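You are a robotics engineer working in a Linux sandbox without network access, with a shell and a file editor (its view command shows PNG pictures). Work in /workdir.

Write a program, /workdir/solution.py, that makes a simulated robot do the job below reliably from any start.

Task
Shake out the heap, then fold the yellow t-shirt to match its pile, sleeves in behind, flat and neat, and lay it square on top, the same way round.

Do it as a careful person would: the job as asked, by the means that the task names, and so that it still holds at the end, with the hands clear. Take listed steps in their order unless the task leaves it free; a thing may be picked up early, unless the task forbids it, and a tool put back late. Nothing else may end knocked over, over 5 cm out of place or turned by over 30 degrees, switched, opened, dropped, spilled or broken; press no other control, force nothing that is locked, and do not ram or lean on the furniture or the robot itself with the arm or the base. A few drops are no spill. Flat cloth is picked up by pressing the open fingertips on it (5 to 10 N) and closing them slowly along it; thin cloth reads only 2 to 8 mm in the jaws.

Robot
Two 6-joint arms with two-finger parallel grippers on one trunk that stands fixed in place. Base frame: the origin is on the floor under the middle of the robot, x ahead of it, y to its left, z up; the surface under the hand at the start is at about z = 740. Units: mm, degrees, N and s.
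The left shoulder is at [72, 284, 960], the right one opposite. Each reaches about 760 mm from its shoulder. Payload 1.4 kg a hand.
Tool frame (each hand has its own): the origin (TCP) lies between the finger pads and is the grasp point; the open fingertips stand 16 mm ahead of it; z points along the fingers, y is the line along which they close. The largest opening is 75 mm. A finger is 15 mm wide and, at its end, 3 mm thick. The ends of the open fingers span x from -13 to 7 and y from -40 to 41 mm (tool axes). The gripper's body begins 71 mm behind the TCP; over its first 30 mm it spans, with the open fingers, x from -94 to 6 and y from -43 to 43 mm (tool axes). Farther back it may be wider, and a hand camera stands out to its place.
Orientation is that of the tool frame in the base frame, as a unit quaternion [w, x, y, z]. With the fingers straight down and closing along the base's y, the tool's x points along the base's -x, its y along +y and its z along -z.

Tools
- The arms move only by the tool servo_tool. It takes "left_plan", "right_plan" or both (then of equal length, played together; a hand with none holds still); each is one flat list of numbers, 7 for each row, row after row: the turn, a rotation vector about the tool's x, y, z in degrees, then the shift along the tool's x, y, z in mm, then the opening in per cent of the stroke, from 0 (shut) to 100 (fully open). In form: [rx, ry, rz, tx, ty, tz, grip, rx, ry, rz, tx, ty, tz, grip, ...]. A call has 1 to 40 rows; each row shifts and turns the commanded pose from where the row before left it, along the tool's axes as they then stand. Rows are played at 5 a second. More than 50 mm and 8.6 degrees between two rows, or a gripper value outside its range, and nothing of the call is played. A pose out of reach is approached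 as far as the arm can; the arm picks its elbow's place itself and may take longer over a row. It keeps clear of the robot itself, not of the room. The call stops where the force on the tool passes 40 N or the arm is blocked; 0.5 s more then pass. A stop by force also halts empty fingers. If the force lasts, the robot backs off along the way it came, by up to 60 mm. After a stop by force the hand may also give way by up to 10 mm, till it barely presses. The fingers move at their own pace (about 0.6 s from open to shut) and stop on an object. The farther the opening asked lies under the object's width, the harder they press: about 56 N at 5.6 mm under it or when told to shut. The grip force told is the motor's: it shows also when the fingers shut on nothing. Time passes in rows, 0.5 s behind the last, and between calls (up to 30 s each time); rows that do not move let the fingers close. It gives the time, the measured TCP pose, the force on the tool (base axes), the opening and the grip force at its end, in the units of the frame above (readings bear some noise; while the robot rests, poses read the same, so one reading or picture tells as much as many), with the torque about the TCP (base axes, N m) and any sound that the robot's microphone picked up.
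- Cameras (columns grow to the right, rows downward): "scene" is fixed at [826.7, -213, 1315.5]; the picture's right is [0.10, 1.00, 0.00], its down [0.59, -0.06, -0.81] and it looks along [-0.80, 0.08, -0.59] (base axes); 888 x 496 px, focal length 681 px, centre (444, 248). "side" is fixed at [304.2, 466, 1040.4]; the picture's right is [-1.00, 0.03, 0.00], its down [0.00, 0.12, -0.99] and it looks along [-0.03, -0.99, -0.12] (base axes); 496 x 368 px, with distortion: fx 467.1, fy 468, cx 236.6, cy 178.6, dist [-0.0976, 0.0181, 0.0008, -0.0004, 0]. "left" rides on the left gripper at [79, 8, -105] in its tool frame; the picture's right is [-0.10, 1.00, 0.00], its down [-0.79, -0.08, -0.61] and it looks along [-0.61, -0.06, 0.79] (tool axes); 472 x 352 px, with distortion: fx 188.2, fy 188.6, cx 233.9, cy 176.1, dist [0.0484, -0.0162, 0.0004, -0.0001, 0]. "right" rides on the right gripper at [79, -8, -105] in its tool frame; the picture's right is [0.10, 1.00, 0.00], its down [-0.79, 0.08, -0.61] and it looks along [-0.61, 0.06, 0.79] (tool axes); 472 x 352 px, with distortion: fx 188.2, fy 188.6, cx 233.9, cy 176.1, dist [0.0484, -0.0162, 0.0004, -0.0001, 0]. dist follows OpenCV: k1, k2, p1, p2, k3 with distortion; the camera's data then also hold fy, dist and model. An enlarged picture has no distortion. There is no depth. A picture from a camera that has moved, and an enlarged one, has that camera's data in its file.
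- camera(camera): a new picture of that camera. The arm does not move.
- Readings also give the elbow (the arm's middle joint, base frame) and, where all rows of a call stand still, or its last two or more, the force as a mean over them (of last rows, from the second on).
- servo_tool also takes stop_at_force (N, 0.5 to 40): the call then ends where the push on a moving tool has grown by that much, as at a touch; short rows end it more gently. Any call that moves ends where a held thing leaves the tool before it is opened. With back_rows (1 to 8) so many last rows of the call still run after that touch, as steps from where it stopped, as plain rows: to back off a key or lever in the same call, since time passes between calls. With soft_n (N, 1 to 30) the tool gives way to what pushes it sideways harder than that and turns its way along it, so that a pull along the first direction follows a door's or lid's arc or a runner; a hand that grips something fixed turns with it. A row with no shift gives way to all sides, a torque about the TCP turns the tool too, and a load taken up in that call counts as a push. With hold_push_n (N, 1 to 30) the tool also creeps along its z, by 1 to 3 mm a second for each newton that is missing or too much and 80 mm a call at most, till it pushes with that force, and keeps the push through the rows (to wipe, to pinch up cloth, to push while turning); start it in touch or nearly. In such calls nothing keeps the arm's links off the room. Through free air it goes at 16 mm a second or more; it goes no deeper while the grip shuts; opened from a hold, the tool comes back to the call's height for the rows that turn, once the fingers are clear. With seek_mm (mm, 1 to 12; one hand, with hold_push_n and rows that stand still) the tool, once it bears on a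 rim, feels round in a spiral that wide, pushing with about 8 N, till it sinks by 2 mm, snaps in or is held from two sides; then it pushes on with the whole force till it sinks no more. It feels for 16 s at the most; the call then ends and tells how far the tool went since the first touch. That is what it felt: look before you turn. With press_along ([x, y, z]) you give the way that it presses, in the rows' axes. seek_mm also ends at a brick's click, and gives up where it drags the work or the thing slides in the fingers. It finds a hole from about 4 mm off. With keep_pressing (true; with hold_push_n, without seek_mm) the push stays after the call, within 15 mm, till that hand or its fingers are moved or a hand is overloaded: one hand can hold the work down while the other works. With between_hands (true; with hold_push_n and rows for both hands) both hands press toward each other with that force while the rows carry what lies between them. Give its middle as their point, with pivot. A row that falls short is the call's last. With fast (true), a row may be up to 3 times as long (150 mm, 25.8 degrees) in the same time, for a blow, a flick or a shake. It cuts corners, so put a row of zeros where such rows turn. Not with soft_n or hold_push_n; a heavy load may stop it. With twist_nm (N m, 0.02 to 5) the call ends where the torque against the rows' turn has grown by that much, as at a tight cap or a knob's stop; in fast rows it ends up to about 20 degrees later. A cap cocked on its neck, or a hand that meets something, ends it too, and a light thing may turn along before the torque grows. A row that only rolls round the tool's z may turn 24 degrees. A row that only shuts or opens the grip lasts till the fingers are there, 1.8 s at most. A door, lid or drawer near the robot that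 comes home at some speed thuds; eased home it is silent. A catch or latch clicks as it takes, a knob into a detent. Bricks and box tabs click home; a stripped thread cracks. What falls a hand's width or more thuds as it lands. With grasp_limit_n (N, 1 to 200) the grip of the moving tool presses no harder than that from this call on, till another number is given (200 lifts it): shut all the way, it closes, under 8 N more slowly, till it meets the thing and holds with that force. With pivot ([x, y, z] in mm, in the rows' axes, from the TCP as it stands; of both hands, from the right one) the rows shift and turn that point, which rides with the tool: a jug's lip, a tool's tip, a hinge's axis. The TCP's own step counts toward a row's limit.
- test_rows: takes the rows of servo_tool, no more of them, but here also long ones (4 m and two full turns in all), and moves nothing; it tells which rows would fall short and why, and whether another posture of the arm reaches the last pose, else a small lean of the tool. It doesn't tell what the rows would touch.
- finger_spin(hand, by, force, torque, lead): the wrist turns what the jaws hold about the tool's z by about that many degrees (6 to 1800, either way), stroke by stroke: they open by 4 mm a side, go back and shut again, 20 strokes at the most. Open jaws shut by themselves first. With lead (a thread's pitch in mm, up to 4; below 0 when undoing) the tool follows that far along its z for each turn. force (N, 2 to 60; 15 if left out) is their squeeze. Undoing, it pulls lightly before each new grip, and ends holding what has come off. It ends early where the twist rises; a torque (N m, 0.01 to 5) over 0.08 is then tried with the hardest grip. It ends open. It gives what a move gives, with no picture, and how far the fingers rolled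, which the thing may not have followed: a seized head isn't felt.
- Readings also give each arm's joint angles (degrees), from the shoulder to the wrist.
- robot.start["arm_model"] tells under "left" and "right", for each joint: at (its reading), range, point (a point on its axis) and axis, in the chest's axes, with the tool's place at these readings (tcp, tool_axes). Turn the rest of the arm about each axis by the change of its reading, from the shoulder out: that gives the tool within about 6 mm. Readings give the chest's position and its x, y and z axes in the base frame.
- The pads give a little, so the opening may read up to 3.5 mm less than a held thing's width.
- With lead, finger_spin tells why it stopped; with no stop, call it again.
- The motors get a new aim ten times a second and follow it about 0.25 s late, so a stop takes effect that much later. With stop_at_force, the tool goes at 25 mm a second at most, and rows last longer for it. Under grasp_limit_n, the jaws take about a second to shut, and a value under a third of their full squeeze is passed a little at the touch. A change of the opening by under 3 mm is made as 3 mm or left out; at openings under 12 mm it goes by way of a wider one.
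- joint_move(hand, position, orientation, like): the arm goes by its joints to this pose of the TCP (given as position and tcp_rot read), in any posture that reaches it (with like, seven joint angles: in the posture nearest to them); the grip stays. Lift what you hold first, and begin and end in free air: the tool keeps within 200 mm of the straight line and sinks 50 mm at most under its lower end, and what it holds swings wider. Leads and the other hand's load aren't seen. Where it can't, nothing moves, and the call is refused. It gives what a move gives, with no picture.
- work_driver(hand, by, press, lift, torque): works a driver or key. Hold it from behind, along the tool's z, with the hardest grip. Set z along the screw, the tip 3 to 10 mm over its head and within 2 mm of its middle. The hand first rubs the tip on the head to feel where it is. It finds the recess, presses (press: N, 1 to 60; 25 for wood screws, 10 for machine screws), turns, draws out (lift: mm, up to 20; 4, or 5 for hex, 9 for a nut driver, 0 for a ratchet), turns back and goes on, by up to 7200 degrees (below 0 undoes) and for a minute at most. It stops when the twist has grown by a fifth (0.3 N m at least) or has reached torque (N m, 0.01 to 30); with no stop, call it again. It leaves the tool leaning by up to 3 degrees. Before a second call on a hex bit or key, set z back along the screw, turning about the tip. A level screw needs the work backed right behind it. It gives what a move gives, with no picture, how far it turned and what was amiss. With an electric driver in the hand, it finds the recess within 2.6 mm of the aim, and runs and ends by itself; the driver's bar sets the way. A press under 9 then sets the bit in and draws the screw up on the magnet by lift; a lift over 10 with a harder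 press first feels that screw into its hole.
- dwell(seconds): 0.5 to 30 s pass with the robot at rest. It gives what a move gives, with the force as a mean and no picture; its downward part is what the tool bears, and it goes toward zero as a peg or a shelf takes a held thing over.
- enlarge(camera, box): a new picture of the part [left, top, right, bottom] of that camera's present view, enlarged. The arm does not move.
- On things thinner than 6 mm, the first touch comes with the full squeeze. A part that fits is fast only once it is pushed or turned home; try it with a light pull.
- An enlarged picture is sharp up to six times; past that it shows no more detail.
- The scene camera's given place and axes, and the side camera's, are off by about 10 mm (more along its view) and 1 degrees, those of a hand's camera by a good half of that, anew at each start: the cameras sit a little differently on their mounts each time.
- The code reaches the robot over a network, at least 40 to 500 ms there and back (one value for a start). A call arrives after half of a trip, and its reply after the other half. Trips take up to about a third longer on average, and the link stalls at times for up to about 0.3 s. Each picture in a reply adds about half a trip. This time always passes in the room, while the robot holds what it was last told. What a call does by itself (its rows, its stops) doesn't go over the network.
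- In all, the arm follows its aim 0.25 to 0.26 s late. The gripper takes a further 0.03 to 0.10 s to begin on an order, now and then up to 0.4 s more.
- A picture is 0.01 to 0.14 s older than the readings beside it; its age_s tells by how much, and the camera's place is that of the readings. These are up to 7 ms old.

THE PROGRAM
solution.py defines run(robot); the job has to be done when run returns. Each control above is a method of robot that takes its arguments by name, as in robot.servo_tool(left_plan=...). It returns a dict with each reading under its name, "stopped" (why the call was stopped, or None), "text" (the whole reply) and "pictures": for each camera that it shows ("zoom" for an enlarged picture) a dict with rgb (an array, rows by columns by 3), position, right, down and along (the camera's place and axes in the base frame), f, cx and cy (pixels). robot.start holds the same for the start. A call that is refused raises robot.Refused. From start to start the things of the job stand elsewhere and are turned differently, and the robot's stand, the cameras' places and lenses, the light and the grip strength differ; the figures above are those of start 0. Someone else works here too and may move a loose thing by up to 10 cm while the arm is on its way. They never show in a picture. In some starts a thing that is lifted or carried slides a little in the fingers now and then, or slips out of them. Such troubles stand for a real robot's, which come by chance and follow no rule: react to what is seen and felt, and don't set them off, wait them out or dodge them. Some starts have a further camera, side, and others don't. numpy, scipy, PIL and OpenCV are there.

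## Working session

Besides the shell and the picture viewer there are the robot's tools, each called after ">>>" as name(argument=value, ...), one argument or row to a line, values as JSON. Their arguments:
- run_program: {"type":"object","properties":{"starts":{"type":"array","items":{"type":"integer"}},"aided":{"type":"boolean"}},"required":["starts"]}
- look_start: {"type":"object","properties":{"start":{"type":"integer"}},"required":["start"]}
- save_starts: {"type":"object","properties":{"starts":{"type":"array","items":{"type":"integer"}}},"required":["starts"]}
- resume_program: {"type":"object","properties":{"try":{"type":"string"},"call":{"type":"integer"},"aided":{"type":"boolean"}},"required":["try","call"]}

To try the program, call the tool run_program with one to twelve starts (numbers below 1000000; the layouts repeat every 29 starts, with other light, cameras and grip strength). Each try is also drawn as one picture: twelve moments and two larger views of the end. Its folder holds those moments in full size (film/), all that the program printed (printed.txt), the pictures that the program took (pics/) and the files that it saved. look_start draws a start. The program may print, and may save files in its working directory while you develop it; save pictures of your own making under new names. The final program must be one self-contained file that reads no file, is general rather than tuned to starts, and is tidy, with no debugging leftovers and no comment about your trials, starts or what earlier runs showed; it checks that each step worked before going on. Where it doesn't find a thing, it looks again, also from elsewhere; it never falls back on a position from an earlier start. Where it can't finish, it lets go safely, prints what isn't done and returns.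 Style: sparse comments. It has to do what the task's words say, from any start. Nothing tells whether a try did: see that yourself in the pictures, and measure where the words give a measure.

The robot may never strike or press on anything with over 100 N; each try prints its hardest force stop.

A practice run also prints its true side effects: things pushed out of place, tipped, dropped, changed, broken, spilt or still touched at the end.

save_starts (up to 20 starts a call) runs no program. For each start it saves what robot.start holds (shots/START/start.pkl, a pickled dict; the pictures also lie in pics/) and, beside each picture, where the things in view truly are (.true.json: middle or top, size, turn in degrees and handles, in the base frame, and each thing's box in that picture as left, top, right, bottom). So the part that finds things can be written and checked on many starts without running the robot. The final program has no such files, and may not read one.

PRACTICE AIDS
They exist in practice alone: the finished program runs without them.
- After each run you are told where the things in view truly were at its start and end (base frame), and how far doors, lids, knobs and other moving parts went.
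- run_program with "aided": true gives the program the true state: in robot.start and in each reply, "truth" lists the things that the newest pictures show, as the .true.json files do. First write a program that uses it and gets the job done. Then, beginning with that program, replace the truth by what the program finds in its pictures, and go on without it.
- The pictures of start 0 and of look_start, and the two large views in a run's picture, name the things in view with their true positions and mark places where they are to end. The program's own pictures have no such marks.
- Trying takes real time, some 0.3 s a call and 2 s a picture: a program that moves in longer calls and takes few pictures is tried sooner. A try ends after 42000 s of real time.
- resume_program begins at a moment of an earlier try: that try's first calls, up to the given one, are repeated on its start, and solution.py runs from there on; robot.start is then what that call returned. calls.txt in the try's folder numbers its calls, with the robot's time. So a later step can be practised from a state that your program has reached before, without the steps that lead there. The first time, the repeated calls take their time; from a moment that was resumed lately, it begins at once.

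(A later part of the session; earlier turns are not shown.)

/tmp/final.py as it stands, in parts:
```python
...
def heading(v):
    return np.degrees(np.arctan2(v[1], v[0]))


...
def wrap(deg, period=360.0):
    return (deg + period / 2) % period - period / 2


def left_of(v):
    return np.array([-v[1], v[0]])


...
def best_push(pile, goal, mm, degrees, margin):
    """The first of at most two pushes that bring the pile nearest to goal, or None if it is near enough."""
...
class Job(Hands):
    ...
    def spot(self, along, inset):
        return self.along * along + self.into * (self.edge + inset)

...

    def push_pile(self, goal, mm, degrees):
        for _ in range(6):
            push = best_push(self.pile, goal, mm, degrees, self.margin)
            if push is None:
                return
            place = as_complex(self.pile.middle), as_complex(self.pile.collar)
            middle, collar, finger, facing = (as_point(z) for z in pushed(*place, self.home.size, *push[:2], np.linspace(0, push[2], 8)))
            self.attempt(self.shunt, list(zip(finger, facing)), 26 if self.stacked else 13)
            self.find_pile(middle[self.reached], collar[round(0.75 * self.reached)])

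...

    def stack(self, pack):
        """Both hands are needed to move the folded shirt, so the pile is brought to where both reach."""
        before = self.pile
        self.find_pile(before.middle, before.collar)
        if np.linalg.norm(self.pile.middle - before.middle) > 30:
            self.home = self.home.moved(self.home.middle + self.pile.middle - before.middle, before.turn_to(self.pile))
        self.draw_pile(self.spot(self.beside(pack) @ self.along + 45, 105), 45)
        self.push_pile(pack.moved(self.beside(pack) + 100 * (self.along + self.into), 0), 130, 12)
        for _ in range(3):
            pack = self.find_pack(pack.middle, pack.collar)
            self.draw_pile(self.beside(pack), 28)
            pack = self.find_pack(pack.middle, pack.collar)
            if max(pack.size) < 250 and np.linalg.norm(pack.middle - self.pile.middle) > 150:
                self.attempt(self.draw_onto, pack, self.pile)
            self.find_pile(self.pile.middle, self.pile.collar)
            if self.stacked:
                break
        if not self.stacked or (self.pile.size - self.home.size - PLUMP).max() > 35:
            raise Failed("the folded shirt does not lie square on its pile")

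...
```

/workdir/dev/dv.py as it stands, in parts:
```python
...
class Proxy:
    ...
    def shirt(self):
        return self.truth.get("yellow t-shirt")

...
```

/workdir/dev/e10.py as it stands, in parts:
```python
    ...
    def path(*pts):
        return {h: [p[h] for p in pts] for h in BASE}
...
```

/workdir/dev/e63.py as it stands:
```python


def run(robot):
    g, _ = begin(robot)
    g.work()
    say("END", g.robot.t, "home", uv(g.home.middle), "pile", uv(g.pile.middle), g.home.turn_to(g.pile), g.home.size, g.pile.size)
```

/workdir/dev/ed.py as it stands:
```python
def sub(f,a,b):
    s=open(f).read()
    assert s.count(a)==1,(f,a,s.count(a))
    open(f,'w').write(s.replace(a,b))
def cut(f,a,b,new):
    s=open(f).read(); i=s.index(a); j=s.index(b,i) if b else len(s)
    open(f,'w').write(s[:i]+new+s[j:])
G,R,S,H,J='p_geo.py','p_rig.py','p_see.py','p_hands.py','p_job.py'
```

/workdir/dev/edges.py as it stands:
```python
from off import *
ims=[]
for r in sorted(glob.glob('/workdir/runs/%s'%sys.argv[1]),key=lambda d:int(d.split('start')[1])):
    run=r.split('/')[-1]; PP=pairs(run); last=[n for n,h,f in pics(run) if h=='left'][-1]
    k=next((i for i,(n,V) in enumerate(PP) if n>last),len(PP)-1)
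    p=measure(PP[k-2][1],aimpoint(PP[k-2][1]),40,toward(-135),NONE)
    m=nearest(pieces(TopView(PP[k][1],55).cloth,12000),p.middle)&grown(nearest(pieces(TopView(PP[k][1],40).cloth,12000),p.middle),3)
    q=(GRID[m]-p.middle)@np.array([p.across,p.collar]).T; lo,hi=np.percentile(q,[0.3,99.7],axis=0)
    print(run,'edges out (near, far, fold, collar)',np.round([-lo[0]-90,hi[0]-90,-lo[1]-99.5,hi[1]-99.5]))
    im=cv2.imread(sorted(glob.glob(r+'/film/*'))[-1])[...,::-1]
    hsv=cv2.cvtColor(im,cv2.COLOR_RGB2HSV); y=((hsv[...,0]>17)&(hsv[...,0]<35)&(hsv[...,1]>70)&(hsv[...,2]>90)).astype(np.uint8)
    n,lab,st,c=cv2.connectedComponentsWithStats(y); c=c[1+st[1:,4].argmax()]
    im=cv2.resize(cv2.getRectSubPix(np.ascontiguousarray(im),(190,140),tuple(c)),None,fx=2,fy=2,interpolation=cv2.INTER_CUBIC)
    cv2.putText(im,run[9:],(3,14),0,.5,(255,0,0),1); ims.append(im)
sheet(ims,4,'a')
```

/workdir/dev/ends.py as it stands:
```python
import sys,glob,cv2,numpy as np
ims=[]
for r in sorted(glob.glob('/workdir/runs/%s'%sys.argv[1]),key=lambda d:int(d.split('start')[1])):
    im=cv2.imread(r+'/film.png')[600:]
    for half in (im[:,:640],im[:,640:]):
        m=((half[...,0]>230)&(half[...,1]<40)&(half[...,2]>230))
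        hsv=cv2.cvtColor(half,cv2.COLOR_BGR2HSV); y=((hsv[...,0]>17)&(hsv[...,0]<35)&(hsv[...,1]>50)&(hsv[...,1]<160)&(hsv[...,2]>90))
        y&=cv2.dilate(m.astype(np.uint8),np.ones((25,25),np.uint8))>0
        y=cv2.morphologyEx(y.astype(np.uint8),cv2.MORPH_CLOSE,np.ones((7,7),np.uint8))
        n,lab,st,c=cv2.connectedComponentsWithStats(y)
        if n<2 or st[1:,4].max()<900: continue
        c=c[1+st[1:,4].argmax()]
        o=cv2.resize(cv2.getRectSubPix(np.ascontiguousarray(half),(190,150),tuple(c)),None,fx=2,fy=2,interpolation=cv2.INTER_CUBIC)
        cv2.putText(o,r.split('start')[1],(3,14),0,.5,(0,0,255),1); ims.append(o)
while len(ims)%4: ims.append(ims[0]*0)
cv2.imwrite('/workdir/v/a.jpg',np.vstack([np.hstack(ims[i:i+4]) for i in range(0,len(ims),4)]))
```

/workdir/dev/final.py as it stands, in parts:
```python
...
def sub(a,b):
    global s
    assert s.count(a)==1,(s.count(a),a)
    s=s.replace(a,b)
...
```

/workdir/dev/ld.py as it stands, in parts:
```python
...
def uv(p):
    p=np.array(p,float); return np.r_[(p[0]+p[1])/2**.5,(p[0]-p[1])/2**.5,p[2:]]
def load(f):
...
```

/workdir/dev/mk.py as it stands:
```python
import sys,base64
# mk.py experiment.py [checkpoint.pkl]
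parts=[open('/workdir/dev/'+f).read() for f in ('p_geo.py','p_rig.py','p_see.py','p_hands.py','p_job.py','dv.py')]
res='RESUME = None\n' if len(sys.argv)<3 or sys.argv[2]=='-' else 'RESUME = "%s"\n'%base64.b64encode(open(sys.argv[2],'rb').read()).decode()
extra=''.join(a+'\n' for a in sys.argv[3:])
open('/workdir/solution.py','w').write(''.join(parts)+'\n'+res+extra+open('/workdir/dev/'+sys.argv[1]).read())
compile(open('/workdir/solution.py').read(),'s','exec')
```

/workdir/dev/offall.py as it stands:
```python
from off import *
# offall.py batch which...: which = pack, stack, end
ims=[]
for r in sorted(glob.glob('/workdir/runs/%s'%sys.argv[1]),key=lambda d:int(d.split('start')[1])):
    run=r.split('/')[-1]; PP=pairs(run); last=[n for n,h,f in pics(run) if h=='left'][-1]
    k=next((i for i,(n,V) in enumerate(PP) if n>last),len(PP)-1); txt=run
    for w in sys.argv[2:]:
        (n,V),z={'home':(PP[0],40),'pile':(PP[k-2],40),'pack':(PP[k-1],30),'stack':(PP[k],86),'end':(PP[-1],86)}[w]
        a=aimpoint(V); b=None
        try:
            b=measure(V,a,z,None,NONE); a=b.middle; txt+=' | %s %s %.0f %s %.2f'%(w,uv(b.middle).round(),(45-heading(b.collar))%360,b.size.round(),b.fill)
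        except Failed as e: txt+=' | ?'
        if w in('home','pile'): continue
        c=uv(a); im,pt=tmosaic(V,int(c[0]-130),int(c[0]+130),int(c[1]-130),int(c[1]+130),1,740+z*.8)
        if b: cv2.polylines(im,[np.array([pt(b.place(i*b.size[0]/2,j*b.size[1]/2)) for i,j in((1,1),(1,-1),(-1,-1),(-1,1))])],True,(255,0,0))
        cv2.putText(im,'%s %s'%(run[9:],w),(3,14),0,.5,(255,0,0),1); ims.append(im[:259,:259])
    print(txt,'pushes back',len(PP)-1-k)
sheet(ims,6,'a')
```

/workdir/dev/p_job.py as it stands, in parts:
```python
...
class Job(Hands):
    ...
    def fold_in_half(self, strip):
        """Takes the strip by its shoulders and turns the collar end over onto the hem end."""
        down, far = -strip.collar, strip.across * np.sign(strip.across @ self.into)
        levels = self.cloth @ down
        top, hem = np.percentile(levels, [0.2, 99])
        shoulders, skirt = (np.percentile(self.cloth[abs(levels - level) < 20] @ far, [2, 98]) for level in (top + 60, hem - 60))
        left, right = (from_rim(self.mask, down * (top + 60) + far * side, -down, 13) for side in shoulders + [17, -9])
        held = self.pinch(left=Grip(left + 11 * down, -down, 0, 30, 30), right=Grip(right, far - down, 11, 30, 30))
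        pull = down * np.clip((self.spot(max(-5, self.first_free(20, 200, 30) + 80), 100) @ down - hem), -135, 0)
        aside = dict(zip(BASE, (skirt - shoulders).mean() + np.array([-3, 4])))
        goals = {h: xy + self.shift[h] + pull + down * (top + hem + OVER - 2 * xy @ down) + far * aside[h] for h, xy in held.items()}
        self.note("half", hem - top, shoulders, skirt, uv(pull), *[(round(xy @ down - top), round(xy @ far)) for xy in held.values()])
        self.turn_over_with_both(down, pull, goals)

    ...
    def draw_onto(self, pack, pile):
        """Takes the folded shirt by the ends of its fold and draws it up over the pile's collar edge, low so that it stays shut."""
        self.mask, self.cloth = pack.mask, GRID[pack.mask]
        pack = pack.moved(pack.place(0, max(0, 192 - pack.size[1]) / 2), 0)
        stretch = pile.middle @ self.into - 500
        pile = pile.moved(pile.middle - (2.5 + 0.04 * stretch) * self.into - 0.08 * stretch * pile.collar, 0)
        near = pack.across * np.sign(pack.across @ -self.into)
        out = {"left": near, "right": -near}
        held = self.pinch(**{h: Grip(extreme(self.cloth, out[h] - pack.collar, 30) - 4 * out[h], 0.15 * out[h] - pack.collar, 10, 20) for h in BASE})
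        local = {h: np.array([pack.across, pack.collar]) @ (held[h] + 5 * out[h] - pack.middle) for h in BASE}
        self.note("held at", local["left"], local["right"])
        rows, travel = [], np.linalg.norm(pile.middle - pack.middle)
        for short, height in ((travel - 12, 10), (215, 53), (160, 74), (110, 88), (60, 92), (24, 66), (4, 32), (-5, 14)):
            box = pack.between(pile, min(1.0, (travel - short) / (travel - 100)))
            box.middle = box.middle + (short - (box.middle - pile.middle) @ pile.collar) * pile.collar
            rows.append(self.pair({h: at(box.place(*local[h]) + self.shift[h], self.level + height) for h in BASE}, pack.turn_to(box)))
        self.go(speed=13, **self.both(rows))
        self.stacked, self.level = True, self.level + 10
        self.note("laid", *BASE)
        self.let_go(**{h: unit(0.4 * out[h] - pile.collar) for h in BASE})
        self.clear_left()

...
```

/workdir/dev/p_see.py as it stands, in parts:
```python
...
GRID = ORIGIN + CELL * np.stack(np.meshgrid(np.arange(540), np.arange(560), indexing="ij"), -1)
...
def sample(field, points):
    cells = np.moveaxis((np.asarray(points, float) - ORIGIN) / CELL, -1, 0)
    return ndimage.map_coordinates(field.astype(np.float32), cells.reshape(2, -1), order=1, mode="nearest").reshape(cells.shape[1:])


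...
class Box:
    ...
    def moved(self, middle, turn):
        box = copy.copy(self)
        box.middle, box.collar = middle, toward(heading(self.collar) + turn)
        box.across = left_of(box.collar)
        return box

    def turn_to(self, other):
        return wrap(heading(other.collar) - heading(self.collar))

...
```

```bash
cd /workdir/dev; grep -n "^def sample" -A5 p_see.py; python3 - <<'E'
from ed import *
sub(J,"""    def push_pile(self, goal, mm, degrees):
        for _ in range(6):
            push = best_push(self.pile, goal, mm, degrees, self.margin)[1]
""","""    def push_pile(self, goal, mm, degrees, pushes=6, off_end=0):
        margin = np.minimum(self.margin, sample(self.margin, GRID + off_end * self.along))
        for _ in range(pushes):
            push = best_push(self.pile, goal, mm, degrees, margin)[1]
""")
sub(J,"""    def stack(self, pack):
""","""    def turn_pile(self, pack):
        \"\"\"Turns the pile's collar toward the folded shirt. Pushes carry the pile away, so it is drawn near before them.\"\"\"
        beside = self.beside(pack)
        goal = pack.moved(beside + 100 * (self.along + self.into), heading(pack.middle - beside) - heading(pack.collar))
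        for inset in (105, 125, 125):
            self.draw_pile(self.spot(beside @ self.along + 45, inset), 45)
            self.push_pile(goal, 130, 12, 2, 45)
            if abs(self.pile.turn_to(goal)) < 20:
                return

    def stack(self, pack):
""")
sub(J,"""        self.draw_pile(self.spot(self.beside(pack) @ self.along + 45, 105), 45)
        turn = heading(pack.middle - self.beside(pack)) - heading(pack.collar)
        self.push_pile(pack.moved(self.beside(pack) + 100 * (self.along + self.into), turn), 130, 12)
""","""        self.turn_pile(pack)
""")
sub(J,"(2.5 + 0.04 * stretch) * self.into - 0.08 * stretch","(2 + 0.08 * stretch) * self.into - 0.07 * stretch")
sub(J,"np.array([-3, 4])","np.array([-1, 7])")
E
cat > pre.py <<'E'
from ld import *
th=lambda c:(45-heading(c))%360
for run,home,B,margin,front,pack in pickle.load(open('/tmp/pushes.pkl','rb')):
    j=Job.__new__(Job); j.front=front; j.into,j.along,j.edge=front[:2],left_of(front[:2]),front[2]; j.margin=margin; j.home=j.pile=home; txt=[run[-3:],'%d'%j.edge]; j.reached=7
    assert np.abs(np.minimum(margin,sample(margin,GRID+0*j.along))-margin)[1:-1,1:-1].max()<1e-3
    def draw_pile(goal,w): j.pile=j.pile.moved(goal,0); txt.append('D')
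    def attempt(f,pts,most):
        j.turn=wrap(heading(pts[-1][1])-heading(pts[0][1])); j.side=round(wrap(heading(pts[0][1])-heading(j.pile.collar))/90)%4
    def find_pile(xy,c):
        j.pile=j.pile.moved(xy,j.turn*(.5 if j.side==2 else .8)); txt.append('s%d>%d,%d,%.0f'%(j.side,*uv(xy),th(j.pile.collar)))
    j.draw_pile,j.attempt,j.find_pile=draw_pile,attempt,find_pile
    j.turn_pile(pack); print(*txt,'pack %.0f'%th(pack.collar))
E
python3 pre.py; python3 mk.py e63.py && timeout 280 ./all.sh 16 5 15 2>&1 | tail -12; python3 final.py
```

```text
47:def sample(field, points):
48-    cells = np.moveaxis((np.asarray(points, float) - ORIGIN) / CELL, -1, 0)
49-    return ndimage.map_coordinates(field.astype(np.float32), cells.reshape(2, -1), order=1, mode="nearest").reshape(cells.shape[1:])
50-
51-
52-def outline(mask):
167 342 D s1>503,497,130 s1>520,522,142 D s1>371,533,168 pack 176
168 349 D s1>445,541,146 s2>503,531,162 pack 180
169 368 D s1>439,554,149 s2>483,546,161 pack 175
170 361 D s1>505,514,129 s1>522,539,142 D s1>373,553,168 pack 171
171 399 D s1>462,587,144 s2>520,574,160 D s1>362,594,175 pack 180
172 394 D s1>462,579,140 s2>534,565,160 D s1>342,607,179 pack 185
173 346 D s1>441,549,149 s2>500,543,165 pack 180
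174 346 D s1>434,541,147 s2>493,532,163 pack 182
175 354 D s1>424,552,151 s2>483,547,167 pack 186
176 397 D s1>419,602,153 s2>478,599,169 pack 185
193 403 D s0>336,579,98 s1>413,663,148 D s1>358,628,177 pack 184
208 445 D s1>434,631,144 s1>444,660,157 D s1>349,671,179 pack 186
151 389 D s1>397,600,159 s2>456,604,175 pack 188
152 356 D s1>403,547,161 s2>433,546,169 pack 177
153 358 D s1>452,541,141 s2>539,530,164 D s1>340,570,183 pack 189
154 364 D s1>397,558,162 s2>442,560,174 pack 185
156 343 D s1>415,548,154 s2>445,543,162 pack 172
157 339 D s1>437,534,146 s2>495,524,162 D s1>347,526,179 pack 177
158 348 D s1>426,538,149 s2>484,530,164 pack 175
159 347 D s1>451,538,144 s2>524,528,164 pack 182
164 404 D s0>313,610,100 s1>387,698,150 D s1>332,630,179 pack 188
165 358 D s1>450,537,141 s2>523,523,161 pack 180
166 405 D s1>412,611,153 s2>441,605,160 D s1>318,648,185 s2>361,660,191 pack 198
179 446 D s1>445,633,145 s1>462,675,157 D s1>356,643,178 pack 184
start 5 ['END 320.20000000000005 home [456. 605.] pile [438. 599.] 0.6295967102050781 [177. 197.] [139. 170.]'] pushes 3 slides 2
start 16 ['END 369.3999999999998 home [474. 602.] pile [468. 591.] 0.0 [181. 197.] [139. 167.]'] pushes 5 slides 1
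start 15 ['END 359.9999999999999 home [474. 602.] pile [465. 588.] 0.0 [181. 197.] [139. 170.]'] pushes 4 slides 1
unused: []
attrs never read: set()
1628 lines, longest 165
```

```bash
cd /workdir/dev; python3 - <<'E'
from ed import *
sub(J,"if abs(self.pile.turn_to(goal)) < 20:","if abs(self.pile.turn_to(goal)) < 21:")
E
python3 final.py; mkdir -p old/c23b; cp p_*.py ../solution.py old/c23b/; diff old/c23a/solution.py ../solution.py; grep -n -E "note\(|open\(|pickle|truth" ../solution.py; python3 -c "import sys; sys.path.insert(0,'/workdir'); import solution"
```

```text
unused: []
attrs never read: set()
1628 lines, longest 165
1275,1277c1275,1278
<     def push_pile(self, goal, mm, degrees):
<         for _ in range(6):
<             push = best_push(self.pile, goal, mm, degrees, self.margin)[1]
---
>     def push_pile(self, goal, mm, degrees, pushes=6, off_end=0):
>         margin = np.minimum(self.margin, sample(self.margin, GRID + off_end * self.along))
>         for _ in range(pushes):
>             push = best_push(self.pile, goal, mm, degrees, margin)[1]
1513c1514
<         aside = dict(zip(BASE, (skirt - shoulders).mean() + np.array([-3, 4])))
---
>         aside = dict(zip(BASE, (skirt - shoulders).mean() + np.array([-1, 7])))
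1560c1561
<         pile = pile.moved(pile.middle - (2.5 + 0.04 * stretch) * self.into - 0.08 * stretch * pile.collar, 0)
---
>         pile = pile.moved(pile.middle - (2 + 0.08 * stretch) * self.into - 0.07 * stretch * pile.collar, 0)
1579a1581,1590
>     def turn_pile(self, pack):
>         """Turns the pile's collar toward the folded shirt. Pushes carry the pile away, so it is drawn near before them."""
>         beside = self.beside(pack)
>         goal = pack.moved(beside + 100 * (self.along + self.into), heading(pack.middle - beside) - heading(pack.collar))
>         for inset in (105, 125, 125):
>             self.draw_pile(self.spot(beside @ self.along + 45, inset), 45)
>             self.push_pile(goal, 130, 12, 2, 45)
>             if abs(self.pile.turn_to(goal)) < 21:
>                 return
> 
1586,1588c1597
<         self.draw_pile(self.spot(self.beside(pack) @ self.along + 45, 105), 45)
<         turn = heading(pack.middle - self.beside(pack)) - heading(pack.collar)
<         self.push_pile(pack.moved(self.beside(pack) + 100 * (self.along + self.into), turn), 130, 12)
---
>         self.turn_pile(pack)
```

>>> run_program(
  starts=[180,181,183,187,188,189,194,199,219,225],
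)

```text
start 180: the program ran to its end; ended at 511 s after 328 calls; force stops 0; side effects: none; picture: runs/118_start180/film.png
truly, at the start (base frame, mm): yellow t-shirt middle [436.0, -279.0, 773.0], its own corners (two of the hem, then the upper outer ends) [[361.0, -224.0, 750.0], [400.0, -298.0, 741.0], [445.0, -381.0, 745.0], [468.0, -188.0, 741.0]], the middle of its top edge [524.0, -309.0, 745.0], 21% lying open; steel pot middle [233.0, -502.0, 768.0], turned 135.0 degrees; brass sieve middle [171.0, -543.0, 764.0], turned 135.0 degrees; splash ring middle [133.0, -602.0, 747.0], turned 135.0 degrees
truly, at the end (base frame, mm): yellow t-shirt middle [777.0, -164.0, 796.0], its own corners (two of the hem, then the upper outer ends) [[838.0, -158.0, 785.0], [806.0, -203.0, 790.0], [801.0, -188.0, 804.0], [791.0, -133.0, 795.0]], the middle of its top edge [837.0, -240.0, 782.0], 26% lying open; door middle [511.0, 511.0, 999.0], turned to 0.0 degrees (shut 0.0, open 100.0); folded yellow t-shirt middle [782.0, -180.0, 770.0], turned -147.0 degrees; folded yellow t-shirt middle [780.0, -171.0, 750.0], turned -148.0 degrees; door lever middle [715.0, 306.0, 1021.0], turned to -0.0 degrees (shut 0.0, open 40.0)
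truly, parts that move: door turns from 0 (shut) to 100 (open) degrees: 0 at the start, 0 to 0 on the way, 0 at the end; door lever turns from 0 (shut) to 40 (open) degrees: -0 at the start, -0 to -0 on the way, -0 at the end

start 181: the program ran to its end; ended at 1231 s after 974 calls; force stops 0; side effects: none; picture: runs/118_start181/film.png
truly, at the start (base frame, mm): yellow t-shirt middle [401.0, -243.0, 773.0], its own corners (two of the hem, then the upper outer ends) [[326.0, -189.0, 750.0], [365.0, -263.0, 741.0], [410.0, -346.0, 745.0], [432.0, -153.0, 741.0]], the middle of its top edge [488.0, -274.0, 745.0], 21% lying open; steel pot middle [198.0, -467.0, 768.0], turned 135.0 degrees; brass sieve middle [136.0, -508.0, 764.0], turned 135.0 degrees; splash ring middle [98.0, -567.0, 747.0], turned 135.0 degrees; wooden caddy middle [251.0, -675.0, 756.0], turned -135.0 degrees; washer lid middle [19.0, -589.0, 750.0], turned 135.0 degrees
truly, at the end (base frame, mm): yellow t-shirt middle [771.0, -64.0, 795.0], its own corners (two of the hem, then the upper outer ends) [[805.0, -109.0, 787.0], [788.0, -122.0, 789.0], [795.0, -97.0, 800.0], [725.0, -80.0, 797.0]], the middle of its top edge [800.0, -164.0, 790.0], 27% lying open; door middle [475.0, 546.0, 999.0], turned to 0.0 degrees (shut 0.0, open 100.0); folded yellow t-shirt middle [774.0, -66.0, 770.0], turned -156.0 degrees; folded yellow t-shirt middle [773.0, -56.0, 750.0], turned -157.0 degrees; door lever middle [679.0, 342.0, 1021.0], turned to -0.0 degrees (shut 0.0, open 40.0)
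truly, parts that move: door turns from 0 (shut) to 100 (open) degrees: 0 at the start, 0 to 0 on the way, 0 at the end; door lever turns from 0 (shut) to 40 (open) degrees: -0 at the start, -0 to -0 on the way, -0 at the end

start 183: the program ran to its end; ended at 545 s after 332 calls; force stops 0; side effects: none; picture: runs/118_start183/film.png
truly, at the start (base frame, mm): yellow t-shirt middle [401.0, -243.0, 773.0], its own corners (two of the hem, then the upper outer ends) [[326.0, -189.0, 750.0], [365.0, -263.0, 741.0], [410.0, -346.0, 745.0], [432.0, -153.0, 741.0]], the middle of its top edge [488.0, -274.0, 745.0], 21% lying open; steel pot middle [198.0, -467.0, 768.0], turned 135.0 degrees; brass sieve middle [136.0, -508.0, 764.0], turned 135.0 degrees; splash ring middle [98.0, -567.0, 747.0], turned 135.0 degrees; wooden caddy middle [251.0, -675.0, 756.0], turned -135.0 degrees; washer lid middle [19.0, -589.0, 750.0], turned 135.0 degrees
truly, at the end (base frame, mm): yellow t-shirt middle [786.0, -90.0, 793.0], its own corners (two of the hem, then the upper outer ends) [[815.0, -149.0, 791.0], [780.0, -135.0, 786.0], [817.0, -103.0, 801.0], [764.0, -97.0, 785.0]], the middle of its top edge [810.0, -184.0, 790.0], 28% lying open; door middle [475.0, 546.0, 999.0], turned to 0.0 degrees (shut 0.0, open 100.0); folded yellow t-shirt middle [779.0, -103.0, 770.0], turned -161.0 degrees; folded yellow t-shirt middle [773.0, -97.0, 750.0], turned -161.0 degrees; door lever middle [679.0, 342.0, 1021.0], turned to -0.0 degrees (shut 0.0, open 40.0)
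truly, parts that move: door turns from 0 (shut) to 100 (open) degrees: 0 at the start, 0 to 0 on the way, 0 at the end; door lever turns from 0 (shut) to 40 (open) degrees: -0 at the start, -0 to -0 on the way, -0 at the end

start 187: the program ran to its end; ended at 421 s after 307 calls; force stops 0; side effects: none; picture: runs/118_start187/film.png
truly, at the start (base frame, mm): yellow t-shirt middle [398.0, -245.0, 773.0], its own corners (two of the hem, then the upper outer ends) [[473.0, -299.0, 750.0], [434.0, -225.0, 741.0], [389.0, -142.0, 745.0], [367.0, -335.0, 741.0]], the middle of its top edge [311.0, -214.0, 745.0], 21% lying open; splash ring middle [98.0, -567.0, 747.0], turned 135.0 degrees; wooden caddy middle [251.0, -675.0, 756.0], turned -135.0 degrees; washer lid middle [19.0, -589.0, 750.0], turned 135.0 degrees
truly, at the end (base frame, mm): yellow t-shirt middle [741.0, -97.0, 793.0], its own corners (two of the hem, then the upper outer ends) [[801.0, -123.0, 789.0], [757.0, -155.0, 792.0], [788.0, -83.0, 799.0], [732.0, -80.0, 785.0]], the middle of its top edge [776.0, -191.0, 785.0], 29% lying open; door middle [475.0, 546.0, 999.0], turned to 0.0 degrees (shut 0.0, open 100.0); folded yellow t-shirt middle [747.0, -104.0, 770.0], turned -146.0 degrees; folded yellow t-shirt middle [745.0, -96.0, 750.0], turned -147.0 degrees; door lever middle [679.0, 342.0, 1021.0], turned to -0.0 degrees (shut 0.0, open 40.0)
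truly, parts that move: door turns from 0 (shut) to 100 (open) degrees: 0 at the start, 0 to 0 on the way, 0 at the end; door lever turns from 0 (shut) to 40 (open) degrees: -0 at the start, -0 to -0 on the way, -0 at the end

start 188: the program ran to its end; ended at 486 s after 332 calls; force stops 0; side effects: none; picture: runs/118_start188/film.png
truly, at the start (base frame, mm): yellow t-shirt middle [401.0, -243.0, 773.0], its own corners (two of the hem, then the upper outer ends) [[326.0, -189.0, 750.0], [365.0, -263.0, 741.0], [410.0, -346.0, 745.0], [432.0, -153.0, 741.0]], the middle of its top edge [488.0, -274.0, 745.0], 21% lying open; steel pot middle [198.0, -467.0, 768.0], turned 135.0 degrees; brass sieve middle [136.0, -508.0, 764.0], turned 135.0 degrees; door middle [475.0, 546.0, 999.0], turned to 0.0 degrees (shut 0.0, open 100.0); splash ring middle [98.0, -567.0, 747.0], turned 135.0 degrees; wooden caddy middle [251.0, -675.0, 756.0], turned -135.0 degrees; door lever middle [679.0, 342.0, 1021.0], turned to -0.0 degrees (shut 0.0, open 40.0); washer lid middle [19.0, -589.0, 750.0], turned 135.0 degrees
truly, at the end (base frame, mm): yellow t-shirt middle [741.0, -52.0, 795.0], its own corners (two of the hem, then the upper outer ends) [[805.0, -56.0, 786.0], [775.0, -99.0, 792.0], [789.0, -43.0, 801.0], [726.0, -15.0, 785.0]], the middle of its top edge [818.0, -120.0, 782.0], 28% lying open; door middle [475.0, 546.0, 999.0], turned to 0.0 degrees (shut 0.0, open 100.0); folded yellow t-shirt middle [750.0, -47.0, 770.0], turned -121.0 degrees; folded yellow t-shirt middle [747.0, -39.0, 750.0], turned -121.0 degrees; door lever middle [679.0, 342.0, 1021.0], turned to -0.0 degrees (shut 0.0, open 40.0)
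truly, parts that move: door turns from 0 (shut) to 100 (open) degrees: 0 at the start, 0 to 0 on the way, 0 at the end; door lever turns from 0 (shut) to 40 (open) degrees: -0 at the start, -0 to -0 on the way, -0 at the end

start 189: the program ran to its end; ended at 633 s after 382 calls; force stops 0; side effects: none; picture: runs/118_start189/film.png
truly, at the start (base frame, mm): yellow t-shirt middle [401.0, -243.0, 773.0], its own corners (two of the hem, then the upper outer ends) [[326.0, -189.0, 750.0], [365.0, -263.0, 741.0], [410.0, -346.0, 745.0], [432.0, -153.0, 741.0]], the middle of its top edge [488.0, -274.0, 745.0], 21% lying open; steel pot middle [198.0, -467.0, 768.0], turned 135.0 degrees; brass sieve middle [136.0, -508.0, 764.0], turned 135.0 degrees; splash ring middle [98.0, -567.0, 747.0], turned 135.0 degrees; washer lid middle [19.0, -589.0, 750.0], turned 135.0 degrees; wooden caddy middle [251.0, -675.0, 756.0], turned -135.0 degrees
truly, at the end (base frame, mm): yellow t-shirt middle [728.0, -112.0, 795.0], its own corners (two of the hem, then the upper outer ends) [[797.0, -91.0, 784.0], [775.0, -139.0, 792.0], [773.0, -143.0, 795.0], [717.0, -63.0, 799.0]], the middle of its top edge [820.0, -166.0, 787.0], 29% lying open; door middle [475.0, 546.0, 999.0], turned to 0.0 degrees (shut 0.0, open 100.0); folded yellow t-shirt middle [736.0, -111.0, 770.0], turned -107.0 degrees; folded yellow t-shirt middle [728.0, -107.0, 750.0], turned -107.0 degrees; door lever middle [679.0, 342.0, 1021.0], turned to -0.0 degrees (shut 0.0, open 40.0)
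truly, parts that move: door turns from 0 (shut) to 100 (open) degrees: 0 at the start, 0 to 0 on the way, 0 at the end; door lever turns from 0 (shut) to 40 (open) degrees: -0 at the start, -0 to -0 on the way, -0 at the end

start 194: the program ran to its end; ended at 431 s after 289 calls; force stops 0; side effects: none; picture: runs/118_start194/film.png
truly, at the start (base frame, mm): yellow t-shirt middle [398.0, -245.0, 773.0], its own corners (two of the hem, then the upper outer ends) [[473.0, -299.0, 750.0], [434.0, -225.0, 741.0], [389.0, -142.0, 745.0], [367.0, -335.0, 741.0]], the middle of its top edge [311.0, -214.0, 745.0], 21% lying open; steel pot middle [198.0, -467.0, 768.0], turned 135.0 degrees; door middle [475.0, 546.0, 999.0], turned to 0.0 degrees (shut 0.0, open 100.0); brass sieve middle [136.0, -508.0, 764.0], turned 135.0 degrees; door lever middle [679.0, 342.0, 1021.0], turned to -0.0 degrees (shut 0.0, open 40.0); splash ring middle [98.0, -567.0, 747.0], turned 135.0 degrees; washer lid middle [19.0, -589.0, 750.0], turned 135.0 degrees
truly, at the end (base frame, mm): yellow t-shirt middle [655.0, -49.0, 793.0], its own corners (two of the hem, then the upper outer ends) [[727.0, -43.0, 786.0], [681.0, -70.0, 785.0], [684.0, -82.0, 806.0], [656.0, -68.0, 785.0]], the middle of its top edge [736.0, -120.0, 780.0], 32% lying open; door middle [475.0, 546.0, 999.0], turned to 0.0 degrees (shut 0.0, open 100.0); folded yellow t-shirt middle [662.0, -49.0, 770.0], turned -129.0 degrees; folded yellow t-shirt middle [660.0, -44.0, 750.0], turned -132.0 degrees
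truly, parts that move: door turns from 0 (shut) to 100 (open) degrees: 0 at the start, 0 to 0 on the way, 0 at the end; door lever turns from 0 (shut) to 40 (open) degrees: -0 at the start, -0 to -0 on the way, -0 at the end

start 199: the program ran to its end; ended at 759 s after 485 calls; force stops 0; side effects: none; picture: runs/118_start199/film.png
truly, at the start (base frame, mm): yellow t-shirt middle [401.0, -243.0, 773.0], its own corners (two of the hem, then the upper outer ends) [[326.0, -189.0, 750.0], [365.0, -263.0, 741.0], [410.0, -346.0, 745.0], [432.0, -153.0, 741.0]], the middle of its top edge [488.0, -274.0, 745.0], 21% lying open; steel pot middle [198.0, -467.0, 768.0], turned 135.0 degrees; door middle [475.0, 546.0, 999.0], turned to 0.0 degrees (shut 0.0, open 100.0); door lever middle [679.0, 342.0, 1021.0], turned to -0.0 degrees (shut 0.0, open 40.0); wooden caddy middle [251.0, -675.0, 756.0], turned -135.0 degrees
truly, at the end (base frame, mm): yellow t-shirt middle [754.0, -101.0, 793.0], its own corners (two of the hem, then the upper outer ends) [[815.0, -78.0, 789.0], [790.0, -128.0, 786.0], [785.0, -70.0, 794.0], [783.0, -129.0, 790.0]], the middle of its top edge [850.0, -116.0, 785.0], 29% lying open; door middle [475.0, 546.0, 999.0], turned to 0.0 degrees (shut 0.0, open 100.0); folded yellow t-shirt middle [772.0, -113.0, 770.0], turned -101.0 degrees; folded yellow t-shirt middle [763.0, -115.0, 750.0], turned -103.0 degrees; door lever middle [679.0, 342.0, 1021.0], turned to -0.0 degrees (shut 0.0, open 40.0)
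truly, parts that move: door turns from 0 (shut) to 100 (open) degrees: 0 at the start, 0 to 0 on the way, 0 at the end; door lever turns from 0 (shut) to 40 (open) degrees: -0 at the start, -0 to -0 on the way, -0 at the end

start 219: the program ran to its end; ended at 699 s after 410 calls; force stops 0; side effects: none; picture: runs/118_start219/film.png
truly, at the start (base frame, mm): yellow t-shirt middle [436.0, -279.0, 773.0], its own corners (two of the hem, then the upper outer ends) [[361.0, -224.0, 750.0], [400.0, -298.0, 741.0], [445.0, -381.0, 745.0], [468.0, -188.0, 741.0]], the middle of its top edge [524.0, -309.0, 745.0], 21% lying open; steel pot middle [233.0, -502.0, 768.0], turned 135.0 degrees; brass sieve middle [171.0, -543.0, 764.0], turned 135.0 degrees; splash ring middle [133.0, -602.0, 747.0], turned 135.0 degrees; wooden caddy middle [286.0, -711.0, 756.0], turned -135.0 degrees; washer lid middle [54.0, -624.0, 750.0], turned 135.0 degrees
truly, at the end (base frame, mm): yellow t-shirt middle [789.0, -197.0, 792.0], its own corners (two of the hem, then the upper outer ends) [[829.0, -193.0, 792.0], [781.0, -236.0, 786.0], [825.0, -197.0, 796.0], [820.0, -230.0, 787.0]], the middle of its top edge [866.0, -278.0, 782.0], 33% lying open; door middle [511.0, 511.0, 999.0], turned to 0.0 degrees (shut 0.0, open 100.0); folded yellow t-shirt middle [808.0, -196.0, 770.0], turned -130.0 degrees; folded yellow t-shirt middle [803.0, -192.0, 750.0], turned -131.0 degrees; door lever middle [715.0, 306.0, 1021.0], turned to -0.0 degrees (shut 0.0, open 40.0)
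truly, parts that move: door turns from 0 (shut) to 100 (open) degrees: 0 at the start, 0 to 0 on the way, 0 at the end; door lever turns from 0 (shut) to 40 (open) degrees: -0 at the start, -0 to -0 on the way, -0 at the end

start 225: the program ran to its end; ended at 526 s after 367 calls; force stops 0; side effects: none; picture: runs/118_start225/film.png
truly, at the start (base frame, mm): yellow t-shirt middle [401.0, -243.0, 773.0], its own corners (two of the hem, then the upper outer ends) [[326.0, -189.0, 750.0], [365.0, -263.0, 741.0], [410.0, -346.0, 745.0], [432.0, -153.0, 741.0]], the middle of its top edge [488.0, -274.0, 745.0], 21% lying open; steel pot middle [198.0, -467.0, 768.0], turned 135.0 degrees; brass sieve middle [136.0, -508.0, 764.0], turned 135.0 degrees; splash ring middle [98.0, -567.0, 747.0], turned 135.0 degrees; washer lid middle [19.0, -589.0, 750.0], turned 135.0 degrees; wooden caddy middle [251.0, -675.0, 756.0], turned -135.0 degrees
truly, at the end (base frame, mm): yellow t-shirt middle [709.0, -69.0, 793.0], its own corners (two of the hem, then the upper outer ends) [[764.0, -61.0, 789.0], [744.0, -95.0, 794.0], [737.0, -74.0, 786.0], [696.0, -44.0, 785.0]], the middle of its top edge [812.0, -113.0, 779.0], 31% lying open; door middle [475.0, 546.0, 999.0], turned to 0.0 degrees (shut 0.0, open 100.0); folded yellow t-shirt middle [718.0, -62.0, 770.0], turned -104.0 degrees; folded yellow t-shirt middle [712.0, -57.0, 750.0], turned -107.0 degrees; door lever middle [679.0, 342.0, 1021.0], turned to -0.0 degrees (shut 0.0, open 40.0)
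truly, parts that move: door turns from 0 (shut) to 100 (open) degrees: 0 at the start, 0 to 0 on the way, 0 at the end; door lever turns from 0 (shut) to 40 (open) degrees: -0 at the start, -0 to -0 on the way, -0 at the end
```

```bash
cd /workdir/dev; cat ../runs/118_*/printed.txt; cat > t118.py <<'E'
import numpy as np
np.set_printoptions(precision=0,suppress=True)
D={180:((777,-164),(837,-240),(782,-180),-147,(780,-171)),181:((771,-64),(800,-164),(774,-66),-156,(773,-56)),183:((786,-90),(810,-184),(779,-103),-161,(773,-97)),187:((741,-97),(776,-191),(747,-104),-146,(745,-96)),188:((741,-52),(818,-120),(750,-47),-121,(747,-39)),189:((728,-112),(820,-166),(736,-111),-107,(728,-107)),194:((655,-49),(736,-120),(662,-49),-129,(660,-44)),199:((754,-101),(850,-116),(772,-113),-101,(763,-115)),219:((789,-197),(866,-278),(808,-196),-130,(803,-192)),225:((709,-69),(812,-113),(718,-62),-104,(712,-57))}
for k,(m,n,p,y,lo) in D.items():
    t=np.radians(y+90); c=np.array([np.cos(t),np.sin(t)]); M=np.array([[-c[1],c[0]],c]); L=lambda q:M@(np.array(q)-p)
    print(k,'mid',L(m),'neck',L(n),'lower shirt',L(lo))
E
python3 t118.py; grep -c joint_move ../runs/118_*/calls.txt | tr '\n' ' '; python3 edges.py '118_*'; python3 ends.py '118_*'; cp ../v/a.jpg ../v/b.jpg; python3 offall.py '118_*' home pile pack stack end
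```

```text
180 mid [  5. -16.] neck [13. 80.] lower shirt [ 3. -9.]
181 mid [-2. -3.] neck [-16. 100.] lower shirt [  3. -10.]
183 mid [ 11. -10.] neck [ 3. 87.] lower shirt [-4. -8.]
187 mid [-1. -9.] neck [-25.  88.] lower shirt [ 3. -8.]
188 mid [-9. -5.] neck [-28.  96.] lower shirt [ 5. -7.]
189 mid [-3. -7.] neck [-28.  96.] lower shirt [ 1. -9.]
194 mid [-4. -5.] neck [ -9. 102.] lower shirt [ 3. -5.]
199 mid [  8. -20.] neck [12. 77.] lower shirt [-4. -8.]
219 mid [-13. -14.] neck [-26.  97.] lower shirt [-0. -6.]
225 mid [-9. -7.] neck [-27. 104.] lower shirt [ 3. -7.]
../runs/118_start180/calls.txt:0 ../runs/118_start181/calls.txt:0 ../runs/118_start183/calls.txt:0 ../runs/118_start187/calls.txt:0 ../runs/118_start188/calls.txt:0 ../runs/118_start189/calls.txt:0 ../runs/118_start194/calls.txt:0 ../runs/118_start199/calls.txt:0 ../runs/118_start219/calls.txt:0 ../runs/118_start225/calls.txt:0 118_start180 edges out (near, far, fold, collar) [1. 7. 7. 2.]
118_start181 edges out (near, far, fold, collar) [-0. -5. -7.  7.]
118_start183 edges out (near, far, fold, collar) [-4. 18. -2. -1.]
118_start187 edges out (near, far, fold, collar) [ 8.  5. -2. -0.]
118_start188 edges out (near, far, fold, collar) [15. -9. -0.  4.]
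118_start189 edges out (near, far, fold, collar) [ 5. -1.  1.  5.]
118_start194 edges out (near, far, fold, collar) [16. 11. -4.  7.]
118_start199 edges out (near, far, fold, collar) [-3. 23.  6.  2.]
118_start219 edges out (near, far, fold, collar) [19. -4.  4.  4.]
118_start225 edges out (near, far, fold, collar) [20.  2.  9. 13.]
118_start180 | home [422. 652.] 103 [167. 197.] 0.94 | pile [287. 558.] 186 [170. 181.] 0.97 | pack [ 49. 518.] 189 [172. 189.] 0.93 | stack [288. 561.] 186 [174. 183.] 0.95 | end [436. 658.] 104 [181. 189.] 0.91 pushes back 3
118_start181 | home [480. 631.] 117 [163. 189.] 0.95 | pile [315. 506.] 173 [167. 182.] 0.96 | pack [ 68. 496.] 183 [164. 182.] 0.94 | stack [305. 503.] 178 [161. 175.] 0.94 | end [498. 600.] 116 [168. 180.] 0.91 pushes back 4
118_start183 | home [478. 644.] 119 [162. 188.] 0.95 | pile [317. 468.] 171 [169. 182.] 0.96 | pack [ 73. 486.] 176 [188. 183.] 0.91 | stack [315. 476.] 171 [182. 175.] 0.96 | end [482. 632.] 117 [191. 176.] 0.95 pushes back 3
118_start187 | home [445. 617.] 104 [160. 193.] 0.94 | pile [313. 486.] 162 [165. 181.] 0.96 | pack [ 63. 484.] 180 [185. 182.] 0.93 | stack [308. 482.] 164 [177. 178.] 0.94 | end [449. 587.] 105 [169. 177.] 0.96 pushes back 2
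118_start188 | home [483. 534.] 82 [161. 194.] 0.95 | pile [309. 446.] 159 [165. 180.] 0.97 | pack [ 62. 465.] 174 [170. 184.] 0.94 | stack [300. 441.] 167 [168. 179.] 0.95 | end [485. 537.] 80 [158. 189.] 0.92 pushes back 3
118_start189 | home [433. 578.] 55 [167. 196.] 0.95 | pile [302. 453.] 176 [169. 183.] 0.96 | pack [ 56. 473.] 167 [177. 193.] 0.89 | stack [296. 450.] 180 [173. 180.] 0.96 | end [435. 577.] 58 [171. 197.] 0.93 pushes back 2
118_start194 | home [446. 500.] 85 [161. 193.] 0.94 | pile [280. 516.] 166 [165. 181.] 0.96 | pack [ 35. 482.] 187 [192. 190.] 0.93 | stack [269. 512.] 164 [191. 184.] 0.91 | end [431. 492.] 84 [176. 186.] 0.95 pushes back 2
118_start199 | home [474. 612.] 53 [167. 197.] 0.94 | pile [278. 572.] 191 [168. 178.] 0.96 | pack [ 48. 488.] 198 [182. 186.] 0.94 | stack [276. 581.] 190 [188. 182.] 0.93 | end [466. 602.] 47 [183. 177.] 0.89 pushes back 10
118_start219 | home [404. 682.] 67 [162. 191.] 0.94 | pile [272. 601.] 198 [169. 176.] 0.97 | pack [ 37. 532.] 195 [187. 199.] 0.94 | stack [274. 587.] 198 [187. 182.] 0.95 | end [412. 688.] 86 [172. 183.] 0.94 pushes back 3
118_start225 | home [461. 519.] 54 [166. 198.] 0.95 | pile [303. 444.] 170 [169. 184.] 0.96 | pack [ 58. 457.] 171 [187. 197.] 0.93 | stack [292. 432.] 179 [188. 189.] 0.95 | end [459. 519.] 62 [175. 191.] 0.92 pushes back 4
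```

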